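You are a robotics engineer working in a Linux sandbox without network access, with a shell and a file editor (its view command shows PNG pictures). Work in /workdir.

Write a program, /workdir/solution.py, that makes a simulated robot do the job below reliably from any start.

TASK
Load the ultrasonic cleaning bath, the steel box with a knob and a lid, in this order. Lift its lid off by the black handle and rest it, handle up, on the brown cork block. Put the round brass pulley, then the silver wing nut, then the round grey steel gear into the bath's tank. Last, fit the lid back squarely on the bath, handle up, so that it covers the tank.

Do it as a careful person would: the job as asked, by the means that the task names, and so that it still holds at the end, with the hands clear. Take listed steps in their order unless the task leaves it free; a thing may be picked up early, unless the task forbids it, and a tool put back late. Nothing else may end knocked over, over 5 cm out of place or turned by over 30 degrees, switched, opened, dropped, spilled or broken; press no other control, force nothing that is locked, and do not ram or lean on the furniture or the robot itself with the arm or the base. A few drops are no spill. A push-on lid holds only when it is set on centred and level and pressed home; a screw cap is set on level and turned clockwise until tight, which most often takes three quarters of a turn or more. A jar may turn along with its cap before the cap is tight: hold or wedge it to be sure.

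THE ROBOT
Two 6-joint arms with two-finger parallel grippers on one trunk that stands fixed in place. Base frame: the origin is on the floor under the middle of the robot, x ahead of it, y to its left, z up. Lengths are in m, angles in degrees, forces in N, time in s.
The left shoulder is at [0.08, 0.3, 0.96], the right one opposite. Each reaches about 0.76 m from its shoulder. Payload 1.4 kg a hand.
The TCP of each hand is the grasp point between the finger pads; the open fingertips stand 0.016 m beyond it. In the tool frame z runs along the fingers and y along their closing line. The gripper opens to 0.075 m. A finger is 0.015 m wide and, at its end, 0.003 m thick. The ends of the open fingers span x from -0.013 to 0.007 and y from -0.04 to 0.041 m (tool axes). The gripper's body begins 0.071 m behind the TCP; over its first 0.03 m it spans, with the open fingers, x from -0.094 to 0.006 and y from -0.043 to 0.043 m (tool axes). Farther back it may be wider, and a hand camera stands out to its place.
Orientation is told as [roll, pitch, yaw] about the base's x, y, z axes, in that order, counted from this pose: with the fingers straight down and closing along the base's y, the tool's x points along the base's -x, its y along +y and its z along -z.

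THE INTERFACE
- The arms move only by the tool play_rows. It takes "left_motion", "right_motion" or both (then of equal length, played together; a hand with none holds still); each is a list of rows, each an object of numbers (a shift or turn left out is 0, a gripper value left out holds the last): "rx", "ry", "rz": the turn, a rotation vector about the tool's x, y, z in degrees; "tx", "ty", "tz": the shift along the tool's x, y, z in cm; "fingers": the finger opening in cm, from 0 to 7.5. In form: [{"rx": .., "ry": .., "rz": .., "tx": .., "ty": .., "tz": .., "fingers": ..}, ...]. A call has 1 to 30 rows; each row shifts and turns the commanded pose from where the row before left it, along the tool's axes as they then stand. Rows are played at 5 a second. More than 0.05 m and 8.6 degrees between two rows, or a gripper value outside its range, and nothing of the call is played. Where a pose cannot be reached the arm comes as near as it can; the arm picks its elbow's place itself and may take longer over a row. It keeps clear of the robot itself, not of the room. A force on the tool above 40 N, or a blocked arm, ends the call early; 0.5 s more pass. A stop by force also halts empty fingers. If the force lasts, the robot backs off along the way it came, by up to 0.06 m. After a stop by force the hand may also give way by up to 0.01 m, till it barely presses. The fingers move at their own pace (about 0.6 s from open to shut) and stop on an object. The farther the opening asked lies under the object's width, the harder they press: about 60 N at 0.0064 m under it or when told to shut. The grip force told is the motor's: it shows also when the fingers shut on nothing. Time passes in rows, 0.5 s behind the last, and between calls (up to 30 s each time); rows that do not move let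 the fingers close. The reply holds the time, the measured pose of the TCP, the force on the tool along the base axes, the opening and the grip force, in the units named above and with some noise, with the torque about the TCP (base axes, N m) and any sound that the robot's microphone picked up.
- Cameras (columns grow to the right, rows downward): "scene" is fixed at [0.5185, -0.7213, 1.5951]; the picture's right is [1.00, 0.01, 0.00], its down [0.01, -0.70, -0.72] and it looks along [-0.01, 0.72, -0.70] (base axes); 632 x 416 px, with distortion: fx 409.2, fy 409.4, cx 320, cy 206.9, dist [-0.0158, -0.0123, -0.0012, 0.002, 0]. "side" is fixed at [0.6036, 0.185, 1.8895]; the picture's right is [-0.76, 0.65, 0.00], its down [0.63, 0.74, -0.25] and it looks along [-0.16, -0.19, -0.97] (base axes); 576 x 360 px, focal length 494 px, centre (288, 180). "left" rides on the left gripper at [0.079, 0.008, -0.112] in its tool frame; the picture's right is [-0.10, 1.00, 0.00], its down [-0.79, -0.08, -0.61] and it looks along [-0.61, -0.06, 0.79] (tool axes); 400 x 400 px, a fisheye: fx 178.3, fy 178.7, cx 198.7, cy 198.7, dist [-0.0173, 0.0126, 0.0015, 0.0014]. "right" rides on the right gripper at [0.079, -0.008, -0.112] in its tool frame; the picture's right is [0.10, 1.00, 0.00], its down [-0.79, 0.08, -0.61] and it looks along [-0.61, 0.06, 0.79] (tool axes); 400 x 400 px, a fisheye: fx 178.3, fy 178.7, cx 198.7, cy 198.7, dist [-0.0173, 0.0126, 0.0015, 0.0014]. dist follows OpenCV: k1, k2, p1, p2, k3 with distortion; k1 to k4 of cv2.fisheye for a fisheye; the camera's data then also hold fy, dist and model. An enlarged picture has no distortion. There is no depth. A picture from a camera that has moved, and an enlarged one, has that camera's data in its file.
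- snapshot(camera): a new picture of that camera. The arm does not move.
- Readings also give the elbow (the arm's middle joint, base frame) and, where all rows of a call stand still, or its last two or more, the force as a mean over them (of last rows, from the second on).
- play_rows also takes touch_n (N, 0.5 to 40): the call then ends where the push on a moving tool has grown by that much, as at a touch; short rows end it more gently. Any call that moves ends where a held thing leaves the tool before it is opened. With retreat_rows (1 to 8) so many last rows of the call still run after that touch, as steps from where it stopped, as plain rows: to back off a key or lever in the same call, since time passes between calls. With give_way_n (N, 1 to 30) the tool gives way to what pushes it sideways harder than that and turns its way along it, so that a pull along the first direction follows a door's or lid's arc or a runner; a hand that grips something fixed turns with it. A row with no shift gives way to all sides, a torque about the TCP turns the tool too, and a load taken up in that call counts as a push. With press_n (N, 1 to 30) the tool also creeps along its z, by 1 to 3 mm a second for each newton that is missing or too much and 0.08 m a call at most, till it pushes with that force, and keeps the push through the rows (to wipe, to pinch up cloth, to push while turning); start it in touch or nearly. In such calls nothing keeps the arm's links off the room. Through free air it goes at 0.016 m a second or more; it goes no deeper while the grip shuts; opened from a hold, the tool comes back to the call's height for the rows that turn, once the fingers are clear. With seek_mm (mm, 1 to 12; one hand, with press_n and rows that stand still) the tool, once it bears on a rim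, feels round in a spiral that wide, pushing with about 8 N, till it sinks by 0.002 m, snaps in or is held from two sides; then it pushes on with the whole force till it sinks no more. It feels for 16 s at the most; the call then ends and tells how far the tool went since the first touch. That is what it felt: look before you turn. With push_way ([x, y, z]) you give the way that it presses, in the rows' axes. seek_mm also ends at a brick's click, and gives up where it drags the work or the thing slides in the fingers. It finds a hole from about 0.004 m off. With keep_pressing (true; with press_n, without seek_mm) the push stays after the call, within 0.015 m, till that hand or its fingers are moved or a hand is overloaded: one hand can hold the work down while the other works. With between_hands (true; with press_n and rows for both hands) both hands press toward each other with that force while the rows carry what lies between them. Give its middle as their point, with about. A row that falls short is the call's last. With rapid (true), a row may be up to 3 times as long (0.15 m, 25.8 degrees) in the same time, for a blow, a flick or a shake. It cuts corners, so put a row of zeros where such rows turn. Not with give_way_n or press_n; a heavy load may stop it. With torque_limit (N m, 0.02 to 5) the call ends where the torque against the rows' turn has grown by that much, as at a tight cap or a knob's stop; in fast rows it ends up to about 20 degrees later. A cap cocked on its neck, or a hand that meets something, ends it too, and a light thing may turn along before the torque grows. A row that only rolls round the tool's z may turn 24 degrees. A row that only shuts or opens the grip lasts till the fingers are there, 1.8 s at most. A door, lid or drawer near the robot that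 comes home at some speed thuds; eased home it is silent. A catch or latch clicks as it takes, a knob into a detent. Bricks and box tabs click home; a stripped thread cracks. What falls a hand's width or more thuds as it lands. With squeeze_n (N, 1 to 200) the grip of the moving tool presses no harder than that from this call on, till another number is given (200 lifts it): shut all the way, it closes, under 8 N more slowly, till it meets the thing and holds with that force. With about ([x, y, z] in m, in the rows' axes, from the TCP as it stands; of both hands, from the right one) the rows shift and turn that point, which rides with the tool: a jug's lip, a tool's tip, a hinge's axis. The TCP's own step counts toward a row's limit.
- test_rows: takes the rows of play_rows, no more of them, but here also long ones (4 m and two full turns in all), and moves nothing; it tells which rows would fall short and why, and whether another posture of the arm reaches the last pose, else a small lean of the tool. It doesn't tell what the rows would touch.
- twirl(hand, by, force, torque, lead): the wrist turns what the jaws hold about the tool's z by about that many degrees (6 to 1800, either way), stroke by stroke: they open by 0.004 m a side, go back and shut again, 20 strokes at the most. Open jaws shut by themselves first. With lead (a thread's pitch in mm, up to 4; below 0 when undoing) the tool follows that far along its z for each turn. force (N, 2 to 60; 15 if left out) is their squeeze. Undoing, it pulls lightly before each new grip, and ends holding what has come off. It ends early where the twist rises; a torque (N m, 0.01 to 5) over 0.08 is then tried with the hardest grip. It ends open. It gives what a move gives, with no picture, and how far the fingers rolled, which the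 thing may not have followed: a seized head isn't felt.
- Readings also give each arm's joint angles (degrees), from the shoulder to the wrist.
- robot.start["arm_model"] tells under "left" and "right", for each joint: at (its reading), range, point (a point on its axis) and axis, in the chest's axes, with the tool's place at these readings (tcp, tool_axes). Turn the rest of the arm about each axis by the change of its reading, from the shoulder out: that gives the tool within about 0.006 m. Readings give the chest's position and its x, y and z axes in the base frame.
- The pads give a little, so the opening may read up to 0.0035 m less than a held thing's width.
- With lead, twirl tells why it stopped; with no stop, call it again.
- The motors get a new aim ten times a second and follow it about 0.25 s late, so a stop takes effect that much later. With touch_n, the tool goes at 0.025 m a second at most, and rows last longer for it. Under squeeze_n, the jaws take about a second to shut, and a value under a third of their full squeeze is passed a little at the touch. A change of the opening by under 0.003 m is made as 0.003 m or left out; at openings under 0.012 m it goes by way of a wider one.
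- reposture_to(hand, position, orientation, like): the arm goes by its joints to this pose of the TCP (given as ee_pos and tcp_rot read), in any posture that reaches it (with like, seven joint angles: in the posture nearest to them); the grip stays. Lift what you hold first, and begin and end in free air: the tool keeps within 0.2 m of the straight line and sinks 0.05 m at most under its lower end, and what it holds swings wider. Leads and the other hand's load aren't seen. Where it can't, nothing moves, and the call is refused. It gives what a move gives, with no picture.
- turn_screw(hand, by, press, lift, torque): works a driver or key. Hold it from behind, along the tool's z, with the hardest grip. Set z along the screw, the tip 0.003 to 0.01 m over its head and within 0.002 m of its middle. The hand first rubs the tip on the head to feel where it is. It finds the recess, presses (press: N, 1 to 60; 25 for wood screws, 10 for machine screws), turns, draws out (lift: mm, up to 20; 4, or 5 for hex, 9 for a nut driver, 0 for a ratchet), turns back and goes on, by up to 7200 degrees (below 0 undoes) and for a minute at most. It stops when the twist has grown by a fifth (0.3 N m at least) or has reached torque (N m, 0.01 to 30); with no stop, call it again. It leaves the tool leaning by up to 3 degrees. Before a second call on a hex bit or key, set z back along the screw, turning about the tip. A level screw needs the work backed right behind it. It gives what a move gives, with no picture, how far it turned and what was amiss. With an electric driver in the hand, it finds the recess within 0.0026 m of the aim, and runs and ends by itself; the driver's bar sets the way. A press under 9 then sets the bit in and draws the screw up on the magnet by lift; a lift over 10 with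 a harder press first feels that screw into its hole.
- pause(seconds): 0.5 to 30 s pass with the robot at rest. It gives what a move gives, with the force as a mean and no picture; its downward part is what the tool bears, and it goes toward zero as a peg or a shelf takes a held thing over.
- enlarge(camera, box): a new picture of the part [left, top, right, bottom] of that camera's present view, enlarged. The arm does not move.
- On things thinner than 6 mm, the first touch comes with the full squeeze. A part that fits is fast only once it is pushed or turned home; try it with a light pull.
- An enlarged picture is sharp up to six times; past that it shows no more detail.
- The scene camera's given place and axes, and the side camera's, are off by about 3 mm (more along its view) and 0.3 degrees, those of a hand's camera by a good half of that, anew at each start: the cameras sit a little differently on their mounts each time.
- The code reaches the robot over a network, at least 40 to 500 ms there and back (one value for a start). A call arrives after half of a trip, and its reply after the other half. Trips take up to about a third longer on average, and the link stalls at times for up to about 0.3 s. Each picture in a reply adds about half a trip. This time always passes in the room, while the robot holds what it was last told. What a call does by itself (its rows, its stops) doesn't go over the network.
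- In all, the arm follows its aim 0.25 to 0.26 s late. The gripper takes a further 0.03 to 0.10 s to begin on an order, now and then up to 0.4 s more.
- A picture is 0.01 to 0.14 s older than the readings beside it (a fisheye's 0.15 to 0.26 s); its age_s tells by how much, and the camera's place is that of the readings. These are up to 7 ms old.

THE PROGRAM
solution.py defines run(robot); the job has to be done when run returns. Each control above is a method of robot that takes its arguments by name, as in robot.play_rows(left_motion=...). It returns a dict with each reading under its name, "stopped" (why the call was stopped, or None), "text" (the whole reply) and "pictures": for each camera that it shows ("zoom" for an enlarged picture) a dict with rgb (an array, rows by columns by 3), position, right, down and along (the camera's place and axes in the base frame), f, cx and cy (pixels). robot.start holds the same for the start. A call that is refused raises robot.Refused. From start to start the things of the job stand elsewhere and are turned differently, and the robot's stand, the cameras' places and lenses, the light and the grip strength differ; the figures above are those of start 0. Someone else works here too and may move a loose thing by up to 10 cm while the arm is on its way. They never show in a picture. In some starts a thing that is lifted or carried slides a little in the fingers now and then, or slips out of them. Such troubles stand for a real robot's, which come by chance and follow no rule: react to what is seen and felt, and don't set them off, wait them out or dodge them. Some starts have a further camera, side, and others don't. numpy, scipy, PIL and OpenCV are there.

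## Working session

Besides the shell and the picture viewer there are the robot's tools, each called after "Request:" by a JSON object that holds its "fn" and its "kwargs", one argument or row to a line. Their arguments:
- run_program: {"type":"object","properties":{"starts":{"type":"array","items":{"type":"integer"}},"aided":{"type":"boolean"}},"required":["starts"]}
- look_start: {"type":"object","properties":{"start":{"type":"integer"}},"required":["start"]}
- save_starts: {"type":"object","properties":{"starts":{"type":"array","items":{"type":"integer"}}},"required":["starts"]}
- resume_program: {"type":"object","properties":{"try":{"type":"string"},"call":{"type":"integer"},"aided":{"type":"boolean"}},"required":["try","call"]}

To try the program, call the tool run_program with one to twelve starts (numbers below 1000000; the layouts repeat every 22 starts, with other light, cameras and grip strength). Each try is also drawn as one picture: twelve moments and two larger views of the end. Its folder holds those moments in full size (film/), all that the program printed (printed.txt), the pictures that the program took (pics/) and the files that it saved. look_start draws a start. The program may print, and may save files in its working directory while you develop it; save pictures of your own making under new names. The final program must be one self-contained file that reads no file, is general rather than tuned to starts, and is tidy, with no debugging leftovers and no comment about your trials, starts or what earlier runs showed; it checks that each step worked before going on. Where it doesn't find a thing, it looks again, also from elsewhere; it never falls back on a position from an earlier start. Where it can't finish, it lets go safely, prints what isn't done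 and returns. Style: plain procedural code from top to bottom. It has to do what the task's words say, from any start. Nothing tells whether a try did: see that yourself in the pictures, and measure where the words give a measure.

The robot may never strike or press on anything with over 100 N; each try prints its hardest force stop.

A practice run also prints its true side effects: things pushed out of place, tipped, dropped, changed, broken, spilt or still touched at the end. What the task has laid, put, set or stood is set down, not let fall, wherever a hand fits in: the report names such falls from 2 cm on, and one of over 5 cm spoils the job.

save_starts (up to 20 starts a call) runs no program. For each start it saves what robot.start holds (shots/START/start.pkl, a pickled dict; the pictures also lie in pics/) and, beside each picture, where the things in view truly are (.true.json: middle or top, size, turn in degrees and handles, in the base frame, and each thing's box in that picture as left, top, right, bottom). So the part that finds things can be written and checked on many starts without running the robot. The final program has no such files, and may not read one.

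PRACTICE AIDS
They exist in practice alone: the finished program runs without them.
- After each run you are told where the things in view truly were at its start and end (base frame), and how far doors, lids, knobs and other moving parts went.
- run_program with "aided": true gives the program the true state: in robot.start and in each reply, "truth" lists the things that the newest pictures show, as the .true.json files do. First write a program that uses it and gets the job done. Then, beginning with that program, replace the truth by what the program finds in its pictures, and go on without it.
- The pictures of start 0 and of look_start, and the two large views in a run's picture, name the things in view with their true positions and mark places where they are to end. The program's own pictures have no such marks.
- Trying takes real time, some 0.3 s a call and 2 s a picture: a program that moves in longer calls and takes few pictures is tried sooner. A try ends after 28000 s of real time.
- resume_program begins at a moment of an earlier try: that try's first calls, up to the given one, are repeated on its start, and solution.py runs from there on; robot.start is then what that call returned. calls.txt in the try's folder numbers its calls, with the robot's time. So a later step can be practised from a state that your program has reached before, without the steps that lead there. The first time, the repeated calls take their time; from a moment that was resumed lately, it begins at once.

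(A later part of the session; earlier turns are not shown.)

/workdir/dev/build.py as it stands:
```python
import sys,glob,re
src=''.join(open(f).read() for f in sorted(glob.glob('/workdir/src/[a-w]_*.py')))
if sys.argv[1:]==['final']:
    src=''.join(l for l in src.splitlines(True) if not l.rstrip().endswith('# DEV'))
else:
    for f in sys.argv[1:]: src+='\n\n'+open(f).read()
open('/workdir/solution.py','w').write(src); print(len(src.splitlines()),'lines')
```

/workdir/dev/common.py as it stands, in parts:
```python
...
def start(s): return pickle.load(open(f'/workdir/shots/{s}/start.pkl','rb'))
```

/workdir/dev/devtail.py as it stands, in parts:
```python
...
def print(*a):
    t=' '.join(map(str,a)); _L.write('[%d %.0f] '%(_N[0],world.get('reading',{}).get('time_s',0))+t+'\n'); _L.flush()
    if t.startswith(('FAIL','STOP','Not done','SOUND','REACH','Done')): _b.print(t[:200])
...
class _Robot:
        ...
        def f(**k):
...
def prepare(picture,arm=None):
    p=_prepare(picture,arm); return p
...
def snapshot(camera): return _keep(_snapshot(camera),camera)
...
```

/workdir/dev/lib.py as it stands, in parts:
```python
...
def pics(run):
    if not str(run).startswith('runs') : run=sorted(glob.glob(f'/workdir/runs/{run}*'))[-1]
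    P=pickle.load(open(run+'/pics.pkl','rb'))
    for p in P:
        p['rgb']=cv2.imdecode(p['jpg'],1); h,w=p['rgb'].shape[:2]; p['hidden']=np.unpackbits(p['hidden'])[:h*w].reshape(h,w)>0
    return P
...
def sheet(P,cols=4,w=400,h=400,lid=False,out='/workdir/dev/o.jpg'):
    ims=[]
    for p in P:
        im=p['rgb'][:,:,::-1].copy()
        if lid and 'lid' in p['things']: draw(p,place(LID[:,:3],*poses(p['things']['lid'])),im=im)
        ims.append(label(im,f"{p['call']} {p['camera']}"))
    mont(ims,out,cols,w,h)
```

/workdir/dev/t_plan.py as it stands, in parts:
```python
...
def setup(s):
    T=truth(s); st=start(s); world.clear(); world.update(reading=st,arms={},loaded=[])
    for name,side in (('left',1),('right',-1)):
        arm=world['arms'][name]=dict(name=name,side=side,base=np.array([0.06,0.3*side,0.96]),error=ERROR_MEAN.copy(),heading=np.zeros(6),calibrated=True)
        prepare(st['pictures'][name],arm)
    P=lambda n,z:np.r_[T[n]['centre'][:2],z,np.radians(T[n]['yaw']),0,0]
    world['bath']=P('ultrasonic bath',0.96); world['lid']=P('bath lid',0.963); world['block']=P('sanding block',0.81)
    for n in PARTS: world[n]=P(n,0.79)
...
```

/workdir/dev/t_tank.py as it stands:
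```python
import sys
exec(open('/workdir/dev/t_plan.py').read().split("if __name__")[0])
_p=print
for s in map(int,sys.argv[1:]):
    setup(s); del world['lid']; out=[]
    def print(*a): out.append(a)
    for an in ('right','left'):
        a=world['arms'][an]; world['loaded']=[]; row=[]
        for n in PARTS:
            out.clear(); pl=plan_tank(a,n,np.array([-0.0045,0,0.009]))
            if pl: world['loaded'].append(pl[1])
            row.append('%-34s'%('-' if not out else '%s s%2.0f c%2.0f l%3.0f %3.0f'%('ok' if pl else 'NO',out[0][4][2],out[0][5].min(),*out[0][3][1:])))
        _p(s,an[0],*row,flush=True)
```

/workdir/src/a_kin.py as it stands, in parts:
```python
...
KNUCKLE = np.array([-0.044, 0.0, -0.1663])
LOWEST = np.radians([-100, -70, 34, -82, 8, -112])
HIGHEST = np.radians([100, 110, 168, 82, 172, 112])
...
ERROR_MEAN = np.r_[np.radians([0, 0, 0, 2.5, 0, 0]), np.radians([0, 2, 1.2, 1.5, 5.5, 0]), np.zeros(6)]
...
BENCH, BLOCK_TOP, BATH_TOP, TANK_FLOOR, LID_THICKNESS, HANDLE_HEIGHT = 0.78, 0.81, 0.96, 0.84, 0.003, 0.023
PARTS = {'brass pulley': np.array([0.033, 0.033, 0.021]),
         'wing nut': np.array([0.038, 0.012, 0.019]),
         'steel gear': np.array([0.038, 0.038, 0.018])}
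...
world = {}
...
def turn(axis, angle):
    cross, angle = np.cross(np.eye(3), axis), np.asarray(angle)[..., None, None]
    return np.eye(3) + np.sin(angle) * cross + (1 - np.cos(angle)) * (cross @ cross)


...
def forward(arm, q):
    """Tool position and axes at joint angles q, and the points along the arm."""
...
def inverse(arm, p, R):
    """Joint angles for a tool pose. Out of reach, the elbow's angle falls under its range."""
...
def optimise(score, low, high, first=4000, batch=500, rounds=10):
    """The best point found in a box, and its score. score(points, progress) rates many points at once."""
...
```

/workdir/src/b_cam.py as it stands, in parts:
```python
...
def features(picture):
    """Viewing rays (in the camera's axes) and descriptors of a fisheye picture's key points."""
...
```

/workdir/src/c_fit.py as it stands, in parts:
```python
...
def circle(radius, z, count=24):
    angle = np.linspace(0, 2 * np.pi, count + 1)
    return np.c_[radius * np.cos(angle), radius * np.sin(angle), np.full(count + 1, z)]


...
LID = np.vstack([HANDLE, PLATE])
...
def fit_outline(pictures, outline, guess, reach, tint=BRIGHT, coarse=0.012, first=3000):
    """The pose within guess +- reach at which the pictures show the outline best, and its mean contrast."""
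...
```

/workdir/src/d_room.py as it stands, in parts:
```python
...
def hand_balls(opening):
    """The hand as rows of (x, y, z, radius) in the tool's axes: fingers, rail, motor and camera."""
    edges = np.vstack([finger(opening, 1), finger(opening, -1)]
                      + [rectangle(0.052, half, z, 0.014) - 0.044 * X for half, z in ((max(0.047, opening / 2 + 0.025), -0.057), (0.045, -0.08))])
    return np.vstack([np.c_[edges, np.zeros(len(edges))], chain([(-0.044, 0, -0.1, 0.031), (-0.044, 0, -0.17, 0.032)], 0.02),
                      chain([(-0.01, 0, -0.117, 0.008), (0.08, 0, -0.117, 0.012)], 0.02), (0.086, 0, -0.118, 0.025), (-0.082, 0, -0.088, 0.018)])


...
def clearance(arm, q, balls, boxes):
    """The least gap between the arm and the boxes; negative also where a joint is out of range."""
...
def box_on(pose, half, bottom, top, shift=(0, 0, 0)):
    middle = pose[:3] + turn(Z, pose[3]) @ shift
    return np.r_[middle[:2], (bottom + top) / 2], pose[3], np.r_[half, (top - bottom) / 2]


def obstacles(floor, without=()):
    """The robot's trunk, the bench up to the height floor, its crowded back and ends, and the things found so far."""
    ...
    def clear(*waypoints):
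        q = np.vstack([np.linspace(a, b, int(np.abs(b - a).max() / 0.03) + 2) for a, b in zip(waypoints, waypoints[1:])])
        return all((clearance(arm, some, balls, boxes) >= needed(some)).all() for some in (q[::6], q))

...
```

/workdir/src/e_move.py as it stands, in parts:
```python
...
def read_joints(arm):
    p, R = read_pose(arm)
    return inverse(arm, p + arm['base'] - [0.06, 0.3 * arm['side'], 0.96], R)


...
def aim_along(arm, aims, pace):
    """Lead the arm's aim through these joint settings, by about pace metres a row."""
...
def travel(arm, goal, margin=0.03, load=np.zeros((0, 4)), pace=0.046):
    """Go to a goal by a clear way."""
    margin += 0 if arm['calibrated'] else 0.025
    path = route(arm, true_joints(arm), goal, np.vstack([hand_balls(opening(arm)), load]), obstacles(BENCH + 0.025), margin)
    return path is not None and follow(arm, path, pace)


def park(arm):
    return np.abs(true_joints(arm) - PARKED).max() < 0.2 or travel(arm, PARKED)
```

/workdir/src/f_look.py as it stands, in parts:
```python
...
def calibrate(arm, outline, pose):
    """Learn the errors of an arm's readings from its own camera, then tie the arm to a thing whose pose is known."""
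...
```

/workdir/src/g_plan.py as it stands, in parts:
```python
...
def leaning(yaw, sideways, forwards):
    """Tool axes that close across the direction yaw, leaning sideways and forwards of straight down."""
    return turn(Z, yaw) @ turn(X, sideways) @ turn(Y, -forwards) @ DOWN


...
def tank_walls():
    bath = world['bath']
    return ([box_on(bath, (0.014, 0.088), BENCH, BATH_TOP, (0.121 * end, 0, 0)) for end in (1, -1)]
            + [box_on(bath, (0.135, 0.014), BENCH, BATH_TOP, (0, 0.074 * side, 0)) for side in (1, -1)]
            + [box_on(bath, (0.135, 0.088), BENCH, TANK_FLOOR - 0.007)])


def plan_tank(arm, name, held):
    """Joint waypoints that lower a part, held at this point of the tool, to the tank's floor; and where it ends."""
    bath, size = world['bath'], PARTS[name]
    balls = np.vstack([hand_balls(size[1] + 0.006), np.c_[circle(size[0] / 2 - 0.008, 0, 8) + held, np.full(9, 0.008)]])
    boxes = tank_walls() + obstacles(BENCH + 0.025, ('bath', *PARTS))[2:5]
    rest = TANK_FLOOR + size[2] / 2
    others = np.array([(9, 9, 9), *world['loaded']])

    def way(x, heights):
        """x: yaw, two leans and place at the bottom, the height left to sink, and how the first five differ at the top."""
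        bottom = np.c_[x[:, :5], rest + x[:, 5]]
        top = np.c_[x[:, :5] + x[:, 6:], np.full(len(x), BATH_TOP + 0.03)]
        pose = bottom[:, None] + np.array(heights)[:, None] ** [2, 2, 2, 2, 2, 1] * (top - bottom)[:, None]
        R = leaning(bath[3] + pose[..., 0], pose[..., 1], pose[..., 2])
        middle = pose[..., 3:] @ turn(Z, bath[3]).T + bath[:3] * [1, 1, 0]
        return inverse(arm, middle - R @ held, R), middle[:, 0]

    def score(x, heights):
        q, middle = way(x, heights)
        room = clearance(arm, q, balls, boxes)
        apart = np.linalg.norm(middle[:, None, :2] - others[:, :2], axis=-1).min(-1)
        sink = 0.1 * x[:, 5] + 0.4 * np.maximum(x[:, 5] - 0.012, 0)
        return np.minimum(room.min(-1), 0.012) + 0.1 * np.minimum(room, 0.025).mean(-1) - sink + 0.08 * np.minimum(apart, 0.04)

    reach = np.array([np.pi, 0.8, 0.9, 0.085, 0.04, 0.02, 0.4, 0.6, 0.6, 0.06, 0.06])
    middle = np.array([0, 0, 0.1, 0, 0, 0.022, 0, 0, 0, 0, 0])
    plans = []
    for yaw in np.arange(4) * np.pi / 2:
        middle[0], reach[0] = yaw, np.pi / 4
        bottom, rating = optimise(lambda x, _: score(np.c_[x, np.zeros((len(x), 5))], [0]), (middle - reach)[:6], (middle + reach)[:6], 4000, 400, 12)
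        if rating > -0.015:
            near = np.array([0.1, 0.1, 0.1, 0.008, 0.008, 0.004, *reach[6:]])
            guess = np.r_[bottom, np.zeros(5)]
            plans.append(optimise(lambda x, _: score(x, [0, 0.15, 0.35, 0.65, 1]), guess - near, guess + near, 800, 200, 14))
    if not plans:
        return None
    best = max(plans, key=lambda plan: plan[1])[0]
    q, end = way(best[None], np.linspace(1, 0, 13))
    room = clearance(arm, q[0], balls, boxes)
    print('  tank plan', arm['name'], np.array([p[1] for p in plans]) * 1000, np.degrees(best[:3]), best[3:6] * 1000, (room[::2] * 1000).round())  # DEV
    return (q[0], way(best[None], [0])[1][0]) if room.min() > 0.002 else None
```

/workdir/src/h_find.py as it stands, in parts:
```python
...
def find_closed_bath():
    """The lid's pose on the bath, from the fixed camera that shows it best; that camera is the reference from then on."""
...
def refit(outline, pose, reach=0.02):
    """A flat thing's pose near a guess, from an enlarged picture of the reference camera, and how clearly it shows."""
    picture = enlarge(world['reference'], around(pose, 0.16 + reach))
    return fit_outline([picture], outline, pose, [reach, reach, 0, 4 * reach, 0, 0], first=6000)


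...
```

```bash
cd /workdir && cat > dev/probe3.py <<'E'
def _run(robot):
    world.clear()
    world.update(robot=robot, reading=robot.start, arms={}, loaded=[], waiting=list(PARTS), log=[])
    for name, side in (('left', 1), ('right', -1)):
        arm = {'name': name, 'side': side, 'base': np.array([0.06, 0.3 * side, 0.96]), 'error': ERROR_MEAN, 'heading': np.zeros(6), 'calibrated': False}
        world['arms'][name], arm['aim'] = arm, read_joints(arm)
        prepare(robot.start['pictures'][name], arm)
    world['fixed'] = [camera for camera in robot.start['pictures'] if camera not in world['arms']]
    left = world['arms']['left']
    world['bath'] = world['lid'] = find_closed_bath()
    for arm in world['arms'].values(): park(arm)
    world['bath'] = world['lid'] = closed = refit(LID, world['lid'])[0]
    calibrate(left, LID, closed)
    Q=lambda e: np.radians([27,50-(e-13.75)/2,e,152-e-(50-(e-13.75)/2),88,-88])
    travel(left,Q(80))
    for e in (80,65,55,48,43,38,34,30,26,22,30,38,48,65):
        ok=aim_along(left,[Q(e)],0.02); r=world['reading']
        print('SWEEP',e,ok,r['left_joint angles'],r['left_contact_force'])
        snapshot('left')
E
python3 dev/build.py dev/devtail.py dev/probe3.py
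```

```text
1196 lines
```

Request:
{"fn": "run_program", "kwargs": {
  "starts": [3],
  "aided": true
}}

```text
start 3: the program ran to its end; ended at 108 s after 53 calls; force stops 0; side effects: none; picture: runs/011_start3/film.png
truly, at the start (base frame, m): bath lid middle [0.54, -0.04, 0.976], turned -90.0 degrees; sanding block middle [0.495, 0.188, 0.795], turned -79.0 degrees; brass pulley middle [0.552, -0.378, 0.79], turned 32.0 degrees; wing nut middle [0.493, -0.28, 0.79], turned -11.0 degrees; steel gear middle [0.484, -0.378, 0.789], turned 103.0 degrees; ultrasonic bath middle [0.552, -0.04, 0.87], turned -90.0 degrees; ultrasonic bath power button middle [0.462, -0.135, 0.806], slid to -0.0 (shut 0.0, open 0.002); ultrasonic bath timer knob middle [0.456, -0.074, 0.812], turned to 0.0 degrees (shut 0.0, open 270.0); large screwdriver middle [0.544, 0.543, 0.792], turned -112.0 degrees; bath plug middle [0.652, -0.194, 0.8], turned -85.0 degrees; t-handle key middle [0.595, 0.485, 0.784], turned -35.0 degrees; bath cord middle [0.646, -0.145, 0.794]; digital scale tare button middle [0.709, -0.33, 0.799], slid to -0.0 (shut 0.0, open 0.002); sheet offcut middle [0.696, 0.405, 0.781], turned -90.0 degrees; small screwdriver middle [0.539, 0.606, 0.786], turned -128.0 degrees; black lever middle [0.605, 0.552, 0.787], turned -162.0 degrees
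truly, at the end (base frame, m): bath lid middle [0.54, -0.04, 0.976], turned -90.0 degrees; sanding block middle [0.495, 0.188, 0.795], turned -79.0 degrees; brass pulley middle [0.552, -0.378, 0.79], turned 32.0 degrees; wing nut middle [0.493, -0.28, 0.79], turned -11.0 degrees; steel gear middle [0.484, -0.378, 0.789], turned 103.0 degrees; ultrasonic bath middle [0.552, -0.04, 0.87], turned -90.0 degrees; emery stick middle [0.691, -0.005, 0.785], turned 85.0 degrees; brass bar middle [0.745, 0.196, 0.791], turned 86.0 degrees; bar tray middle [0.745, 0.197, 0.785], turned -90.0 degrees; aluminium bar middle [0.745, 0.239, 0.791], turned 87.0 degrees; drill switch middle [0.839, 0.0, 0.972], turned to 0.0 degrees (shut 0.0, open 24.0); drill lever middle [0.836, -0.045, 1.043], turned to -0.0 degrees (shut 0.0, open 72.0); centre punch middle [0.784, 0.065, 0.783], turned -79.0 degrees; hand file middle [0.738, -0.014, 0.791], turned 94.0 degrees; bath cord middle [0.646, -0.145, 0.794]; table clamp screw middle [0.807, 0.0, 0.816], turned to 0.0 degrees (shut 0.0, open 360.0)
truly, parts that move: ultrasonic bath power button slides from 0 (shut) to 2 (open) mm: -0 at the start, -0 to -0 on the way, -0 at the end; ultrasonic bath timer knob turns from 0 (shut) to 270 (open) degrees: 0 at the start, 0 to 0 on the way, 0 at the end; digital scale tare button slides from 0 (shut) to 2 (open) mm: -0 at the start, -0 to -0 on the way, -0 at the end; feed handwheel turns from 0 (shut) to 360 (open) degrees: 0 at the start, 0 to 0 on the way, 0 at the end; tailstock handwheel turns from 0 (shut) to 360 (open) degrees: -0 at the start, -0 to -0 on the way, -0 at the end; cross slide handwheel turns from 0 (shut) to 360 (open) degrees: -0 at the start, -0 to -0 on the way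, -0 at the end; live centre turns from 0 (shut) to 360 (open) degrees: 0 at the start, 0 to 0 on the way, 0 at the end; cross slide slides from -22 (shut) to 9 (open) mm: -0 at the start, -0 to -0 on the way, -0 at the end
```

```bash
cd /workdir && grep -E "calib|SWEEP" runs/011*/dev.txt && cat > /tmp/a.py <<'E'
exec(open('/workdir/dev/t_plan.py').read().split("if __name__")[0])
from scipy.optimize import least_squares
setup(3); a=world['arms']['left']
P=pics('011'); C=[p for p in P if p['camera']=='left'][:8]; N=[p for p in P if p['camera']=='left'][8:]
lid=C[0]['things']['lid']; 
for p in N:
    s,sc=fit_outline([p],LID,lid,[0.025,0.025,0.025,0.03,0,0],first=10000)
    s2,sc2=fit_outline([p],LID,s,[0.005,0.005,0.005,0.02,0.05,0.05],first=10000,coarse=0.004)
    L=forward(a,p['joints'])[2]; rad=L[2]-L[0]; rad/=np.linalg.norm(rad)
    print(np.degrees(p['joints'][2]).round(1),'hand error',(lid-s)[:3]*1000,'radial %.1f'%((lid-s)[:3]@rad*1000),round(sc,2),'| free',(lid-s2)*[1000,1000,1000,57.3,57.3,57.3],round(sc2,2))
print(rad)
E
python3 /tmp/a.py
```

```text
[23 59] calib left 506 0.33 [25.6 -2.8 -4.1  0.2] [-0.2 -0.4 -0.   5.5 -0.5  2.7]
[26 75] SWEEP 80 True [27.1, 16.2, 0.0, 80.5, 54.7, 88.1, -88.1] [-2.1, 1.9, -1.8]
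[28 78] SWEEP 65 True [26.8, 23.6, 0.0, 65.7, 62.1, 88.0, -88.2] [-8.2, 4.7, -4.6]
[30 81] SWEEP 55 True [26.9, 28.6, 0.0, 55.7, 67.1, 88.0, -88.2] [-5.9, 2.8, -3.4]
[32 83] SWEEP 48 True [26.9, 31.9, 0.0, 48.8, 70.5, 88.0, -88.2] [-5.9, 3.2, -3.2]
[34 85] SWEEP 43 True [26.9, 34.2, 0.0, 44.3, 72.7, 87.9, -88.2] [-6.3, 2.8, -3.6]
[36 88] SWEEP 38 True [26.9, 36.7, 0.0, 39.5, 75.0, 87.9, -88.2] [-6.9, 3.3, -3.9]
[38 90] SWEEP 34 True [26.9, 38.6, 0.0, 35.3, 77.3, 88.0, -88.2] [-7.5, 4.1, -4.4]
[40 93] SWEEP 30 True [26.9, 40.4, 0.0, 31.7, 76.5, 87.9, -88.2] [-5.8, 3.9, -4.8]
[42 95] SWEEP 26 True [26.9, 42.5, 0.0, 27.8, 74.7, 87.9, -88.2] [-7.8, 3.5, -7.2]
[44 98] SWEEP 22 True [26.9, 43.5, 0.0, 26.5, 72.7, 87.9, -88.2] [-21.8, 10.9, -19.6]
[46 100] SWEEP 30 True [26.9, 43.3, 0.0, 29.9, 76.4, 87.9, -88.2] [9.6, -4.5, 3.5]
[48 102] SWEEP 38 True [26.9, 38.3, 0.0, 37.7, 76.4, 88.0, -88.1] [8.0, -3.6, 4.6]
[50 105] SWEEP 48 True [27.0, 33.2, 0.0, 48.5, 71.2, 88.0, -88.1] [4.9, -1.9, 3.6]
[52 108] SWEEP 65 True [27.0, 25.0, 0.0, 65.1, 62.8, 88.0, -88.0] [5.8, -2.9, 2.3]
80.5 hand error [ -4.5 -16.1  -7.2] radial -2.2 0.12 | free [ -4.1 -17.6  -6.9  -1.1   0.1  -1. ] 0.12
65.6 hand error [ -1.9 -16.7 -11.4] radial -3.1 0.1 | free [ -2.7 -16.8  -6.5  -0.8  -2.5  -1.8] 0.11
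55.6 hand error [-3.5  7.7 25. ] radial 11.4 0.22 | free [-3.9  2.7 22.5 -2.1 -2.9 -2.8] 0.24
48.8 hand error [-2.4  7.6 25. ] radial 12.2 0.23 | free [-3.1  2.6 20.1 -0.5 -2.5 -1.8] 0.25
44.3 hand error [-2.9  5.9 21.4] radial 10.0 0.24 | free [-3.   1.1 16.9 -0.5 -2.4 -1. ] 0.25
39.3 hand error [-2.5  5.8 19.1] radial 8.8 0.25 | free [-2.8  0.8 14.8 -0.6 -0.5 -2. ] 0.26
35.0 hand error [-3.3  4.5 15. ] radial 6.0 0.26 | free [-3.1 -0.5 11.4 -0.3  0.7 -2.8] 0.27
31.6 hand error [-3.2  3.6 11.5] radial 4.1 0.26 | free [-3.4 -1.4  7.9 -0.1  0.9 -2.8] 0.28
28.0 hand error [-4.   7.  14.4] radial 4.3 0.27 | free [-3.2  2.  10.7  0.6  2.6 -2.8] 0.29
26.6 hand error [ -6.6  -5.  -11.9] radial -10.4 0.29 | free [ -8.4 -10.  -16.8   0.4  -2.9  -1.7] 0.29
30.3 hand error [ 1.   2.1 25. ] radial 15.7 0.21 | free [ 2.3  0.8 27.6  0.5  2.9 -2.9] 0.24
37.6 hand error [-2.7 10.2 24.6] radial 10.4 0.23 | free [-3.4  5.4 20.9 -0.6 -2.8 -1.9] 0.25
48.5 hand error [-2.2  9.5 24.4] radial 10.8 0.18 | free [-3.4  7.8 29.3 -0.7 -2.2 -2.8] 0.22
65.1 hand error [ -7.1 -12.6  -7.7] radial -5.4 0.1 | free [ -6.7 -16.7 -10.2   0.4   2.3  -0.8] 0.11
[ 0.7 -0.3  0.6]
```

```bash
cd /workdir && cat > /tmp/a.py <<'E'
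exec(open('/workdir/dev/t_plan.py').read().split("if __name__")[0])
P=pics('011'); N=[p for p in P if p['camera']=='left'][8:]
sheet([N[i] for i in (0,2,4,6,8,9)],3,lid=True)
E
python3 /tmp/a.py
```

```text
(no output)
```

View /workdir/dev/o.jpg

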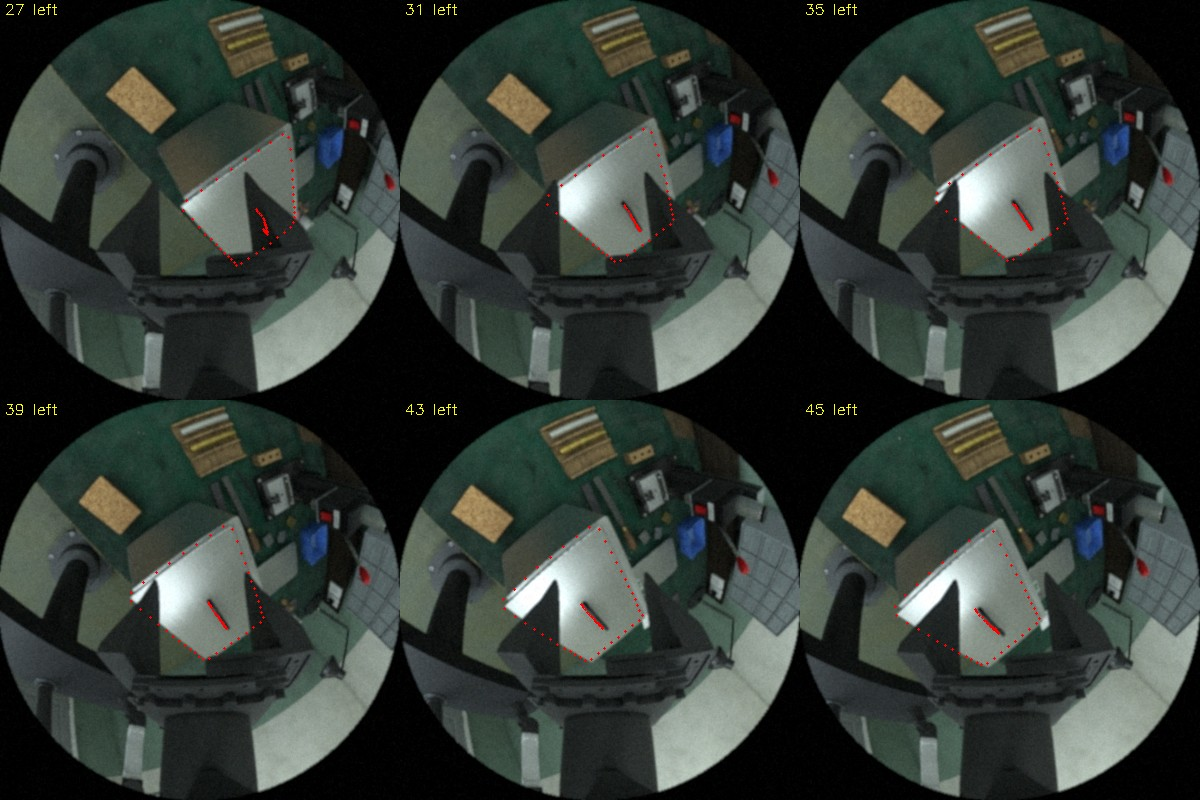

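```bash
cd /workdir && cat > /tmp/a.py <<'E'
exec(open('/workdir/dev/t_plan.py').read().split("if __name__")[0])
from scipy.optimize import least_squares
setup(3); a=world['arms']['left']
P=[p for p in pics('011') if p['camera']=='left']; C=P[:8]; N=P[8:]
Q=[p for p in pics('010') if p['camera']=='left' and p['call']<=33]
F=[features(p) for p in P]
def match(f,g):
    d=np.sqrt(np.maximum(2-2*f[1]@g[1].T,1e-9)); nr,(f1,f2)=d.argmin(1),np.sort(d,1)[:,:2].T
    good=(d.argmin(0)[nr]==np.arange(len(nr)))&(f1<0.8*f2); i=np.flatnonzero(good); return i,nr[i]
ref=[i for i,p in enumerate(P) if p['joints'][2]>np.radians(54)]
key=10  # elbow 55
T={}
for j in ref:
    if j==key: continue
    for u,v in zip(*match(F[key],F[j])): T.setdefault(u,[(key,u)]).append((j,v))
pts={}
for u,obs in T.items():
    if len(obs)<3: continue
    o=np.array([P[j]['position'] for j,_ in obs]); d=np.array([P[j]['axes']@F[j][0][v] for j,v in obs])
    if np.degrees(np.arccos((d@d.T).min()))<6: continue
    W=np.eye(3)-d[:,:,None]*d[:,None]; x=np.linalg.solve(W.sum(0),np.einsum('nij,nj->i',W,o))
    r=np.linalg.norm(np.einsum('nij,nj->ni',W,x-o),axis=1)/np.linalg.norm(x-o,axis=1)
    if r.max()<0.008: pts[u]=x
print(len(pts))
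for k in range(8,len(P)):
    u,v=(np.arange(len(F[key][0])),)*2 if k==key else match(F[key],F[k]); s=[i for i in range(len(u)) if u[i] in pts]
    Xs=np.array([pts[u[i]] for i in s]); D=F[k][0][v[s]]@P[k]['axes'].T
    def res(x):
        w=Xs-P[k]['position']-x[3:]; w/=np.linalg.norm(w,axis=1,keepdims=True)
        return (w-D@Rotation.from_rotvec(x[:3]).as_matrix().T).ravel()
    x=least_squares(res,np.zeros(6),loss='soft_l1',f_scale=0.003).x
    L=forward(a,P[k]['joints'])[2]; rad=L[2]-L[0]; rad/=np.linalg.norm(rad)
    print(np.degrees(P[k]['joints'][2]).round(1),len(s),np.degrees(x[:3]),x[3:]*1000,'radial %.1f'%(x[3:]@rad*1000))
E
python3 /tmp/a.py
```

```text
26
80.5 25 [ 0.1 -0.  -0. ] [ 0.1 -0.5 -0.3] radial 0.1
65.6 15 [0.  0.1 0. ] [ 0.9 -0.3  0.3] radial 0.8
55.6 26 [0.3 0.1 0.1] [ 0.7 -1.5  1.5] radial 1.9
48.8 16 [0.1 0.3 0. ] [ 1.9 -0.4 -0.3] radial 1.3
44.3 15 [0.8 0.3 0.1] [ 1.  -4.4  2.2] radial 3.7
39.3 15 [ 1.6  1.  -0.3] [ 6.1 -9.2  4.2] radial 10.0
35.0 17 [1.  0.4 0. ] [ 0.7 -4.   0.1] radial 1.9
31.6 17 [ 3.1  0.6 -0. ] [  2.8 -17.4   2.7] radial 9.6
28.0 13 [1.3 0.2 0.1] [-0.6 -5.  -2. ] radial 0.0
26.6 13 [-0.8 -0.3 -0.1] [-4.7  9.3 -7.1] radial -11.0
30.3 15 [ 1.2 -1.7 -0.2] [ -1.9 -10.7   9.6] radial 8.5
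37.6 11 [-2.4  0.1  0.1] [-1.8 16.5 -3. ] radial -8.9
48.5 13 [ 0.6  0.3 -0.1] [ 1.2 -2.9 -0.8] radial 1.3
65.1 22 [-0.8  0.   0. ] [-0.3  4.6 -2. ] radial -3.1
```

```bash
cd /workdir && sed -i 's/return (w-D@Rotation.from_rotvec(x\[:3\]).as_matrix().T).ravel()/return np.r_[(w-D@Rotation.from_rotvec(x[:3]).as_matrix().T).ravel(),x[:3]*5]/; s/^key=10.*/key=10/' /tmp/a.py && python3 /tmp/a.py
```

```text
26
80.5 25 [ 0. -0. -0.] [ 0.3 -0.1 -0.3] radial 0.0
65.6 15 [-0.  0.  0.] [ 0.3 -0.1 -0.2] radial 0.1
55.6 26 [0. 0. 0.] [0.  0.2 0.8] radial 0.5
48.8 16 [-0.  0.  0.] [ 0.2  0.  -1.2] radial -0.7
44.3 15 [0. 0. 0.] [-1.   0.6  0.3] radial -0.7
39.3 15 [ 0.  0. -0.] [-1.2  0.7  0.1] radial -1.0
35.0 17 [0. 0. 0.] [-2.2  2.2 -1.7] radial -3.4
31.6 17 [0. 0. 0.] [-1.8  2.6 -1.3] radial -3.0
28.0 13 [ 0. -0. -0.] [-2.7  3.2 -4.3] radial -5.7
26.6 13 [-0. -0. -0.] [-2.4  4.3 -5.3] radial -6.5
30.3 15 [-0. -0. -0.] [ 9.6 -3.  12.8] radial 15.8
37.6 11 [-0.  0. -0.] [-2.4  1.7 -1.7] radial -3.3
48.5 13 [ 0. -0. -0.] [-1.1  0.7 -2.7] radial -2.7
65.1 22 [-0. -0. -0.] [-0.4 -0.1 -1.1] radial -1.0
```

```bash
cd /workdir && sed -i 's/LOWEST = np.radians(\[-100, -70, 34,/LOWEST = np.radians([-100, -70, 36,/' src/a_kin.py && python3 - <<'E'
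f='src/g_plan.py'; s=open(f).read()
i=s.index('def plan_tank')
s=s[:i]+'''def plan_tank(arm, name, held):
    """Joint waypoints that lower a part, held at this point of the tool, to the tank's floor; and where it ends."""
    bath, size = world['bath'], PARTS[name]
    balls = np.vstack([hand_balls(size[1] + 0.006), np.c_[circle(size[0] / 2 - 0.008, 0, 8) + held, np.full(9, 0.008)]])
    boxes = (tank_walls() + obstacles(BENCH + 0.025, ('bath', *PARTS))[2:5]
             + [box_on(np.r_[spot, 0], (0.01, 0.01), BENCH, TANK_FLOOR + 0.008) for spot in world['loaded']])

    def way(x, heights):
        """x: yaw, two leans and place at the bottom, the height left to sink, and how the first five differ at the top."""
        bottom = np.c_[x[:, :5], TANK_FLOOR + size[2] / 2 + x[:, 5]]
        top = np.c_[x[:, :5] + x[:, 6:], np.full(len(x), BATH_TOP + 0.03)]
        pose = bottom[:, None] + np.array(heights)[:, None] ** [2, 2, 2, 2, 2, 1] * (top - bottom)[:, None]
        R = leaning(bath[3] + pose[..., 0], pose[..., 1], pose[..., 2])
        middle = pose[..., 3:] @ turn(Z, bath[3]).T + bath[:3] * [1, 1, 0]
        return inverse(arm, middle - R @ held, R), middle[:, 0]

    def score(x, heights):
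        room = clearance(arm, way(x, heights)[0], balls, boxes)
        return np.minimum(room.min(-1), 0.012) + 0.1 * np.minimum(room, 0.025).mean(-1) - 0.1 * x[:, 5] - 0.4 * np.maximum(x[:, 5] - 0.016, 0)

    def score_bottom(x, _):
        return score(np.c_[x, np.zeros((len(x), 5))], [0])

    spread = np.array([np.pi / 4, 0.8, 0.3, 0.085, 0.04, 0.02])
    bottoms = [optimise(score_bottom, middle - spread, middle + spread, 3000, 300, 14)
               for middle in itertools.product(np.arange(4) * np.pi / 2, [0], [-0.4, 0.2, 0.8], [0], [0], [0.022])]
    spread, plans = np.array([0.06, 0.06, 0.06, 0.005, 0.005, 0.003, 0.4, 0.6, 0.6, 0.06, 0.06]), []
    for bottom, _ in sorted(bottoms, key=lambda found: -found[1])[:3]:
        middle = np.r_[bottom, np.zeros(5)]
        plans.append(optimise(lambda x, _: score(x, [0, 0.12, 0.28, 0.5, 0.75, 1]), middle - spread, middle + spread, 1000, 200, 18))
    best = max(plans, key=lambda plan: plan[1])[0]
    q, end = way(best[None], np.linspace(1, 0, 13))
    room = clearance(arm, q[0], balls, boxes)
    print('  tank plan', arm['name'], np.array([p[1] for p in plans]) * 1000, np.degrees(best[:3]), best[3:6] * 1000, (room[::2] * 1000).round())  # DEV
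    return (q[0], way(best[None], [0])[1][0]) if room.min() > 0 else None
'''
s=s.replace("    q, end = way(best[None], np.linspace(1, 0, 13))\n    room = clearance(arm, q[0], balls, boxes)","    q = way(best[None], np.linspace(1, 0, 13))[0][0]\n    room = clearance(arm, q, balls, boxes)").replace("return (q[0], way(best[None], [0])[1][0])","return (q, way(best[None], [0])[1][0])")
open(f,'w').write(s)
E
time (python3 dev/t_tank.py 0 1 2 3 5 6 7 > /tmp/t1.txt 2>&1 & python3 dev/t_tank.py 9 11 13 14 16 17 19 > /tmp/t2.txt 2>&1; wait); cat /tmp/t1.txt /tmp/t2.txt | tr -s ' '
```

```text
0 r ok s20 c 9 l-11 56 ok s26 c11 l-12 57 ok s26 c10 l-11 57 
0 l ok s16 c 9 l 8 54 ok s16 c 7 l-30 -6 ok s27 c10 l 10 57 
1 r ok s15 c10 l-21 2 ok s12 c10 l -2 52 ok s20 c 7 l-18 6 
1 l ok s12 c11 l 19 0 ok s12 c 9 l 1 52 ok s19 c 8 l 16 4 
2 r ok s 9 c12 l -7 2 ok s19 c11 l -4 5 ok s20 c11 l -6 3 
2 l ok s 8 c11 l-16 -19 ok s16 c10 l 23 -0 ok s14 c 9 l 6 53 
3 r ok s 8 c11 l-17 -4 ok s 5 c10 l 8 -11 ok s16 c10 l -1 52 
3 l ok s16 c11 l 4 54 ok s19 c 7 l 26 2 ok s17 c 4 l 23 5 
5 r ok s15 c11 l 2 53 ok s20 c11 l 23 5 ok s20 c 9 l 19 8 
5 l ok s 4 c12 l -2 -3 ok s16 c12 l-13 -5 ok s18 c10 l -8 -2 
6 r NO s-1 c-11 l-30 65 NO s 1 c-11 l 45 43 NO s-1 c-10 l-44 44 
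6 l ok s 7 c10 l-10 -21 ok s 7 c12 l-17 -12 ok s 8 c10 l 14 -2 
7 r ok s16 c10 l -8 54 ok s26 c11 l-12 56 ok s16 c 6 l 24 5 
7 l ok s 3 c12 l 1 -3 ok s 5 c12 l -2 -8 ok s 6 c11 l 6 -10 
9 r ok s16 c10 l -5 54 ok s16 c11 l 23 -7 ok s16 c 5 l-22 3 
9 l NO s-0 c-10 l-37 -33 NO s10 c-9 l -1 66 NO s 1 c-10 l-38 -31 
11 r NO s-0 c-11 l-32 63 NO s-1 c-11 l-44 45 NO s-1 c-11 l-42 52 
11 l ok s 4 c12 l 3 -9 ok s 6 c12 l 2 -11 ok s 7 c11 l 7 -3 
13 r ok s19 c 8 l-12 56 ok s27 c12 l-12 57 ok s26 c10 l-11 57 
13 l ok s16 c 9 l 10 54 ok s16 c 7 l-29 -8 ok s16 c 5 l-26 -12 
14 r ok s16 c 8 l-12 55 ok s27 c12 l-11 57 ok s25 c 9 l-11 57 
14 l ok s16 c 8 l 9 54 ok s27 c12 l 12 56 ok s14 c 4 l-28 -8 
16 r ok s 4 c12 l 4 -12 ok s 9 c12 l-10 -3 ok s12 c10 l 2 -21 
16 l ok s16 c 8 l 11 55 ok s26 c11 l 13 56 ok s26 c10 l 10 57 
17 r ok s19 c 8 l-12 56 ok s27 c12 l-12 57 ok s24 c 8 l-12 56 
17 l ok s16 c 9 l 10 54 ok s16 c 6 l-28 -10 ok s27 c11 l 10 56 
19 r ok s16 c10 l -7 54 ok s16 c11 l 24 -8 ok s16 c 6 l-24 3 
19 l ok s16 c 9 l 11 54 ok s27 c12 l 12 56 ok s27 c11 l 7 57 
real	1m16.120s
user	2m21.958s
sys	0m4.594s
```

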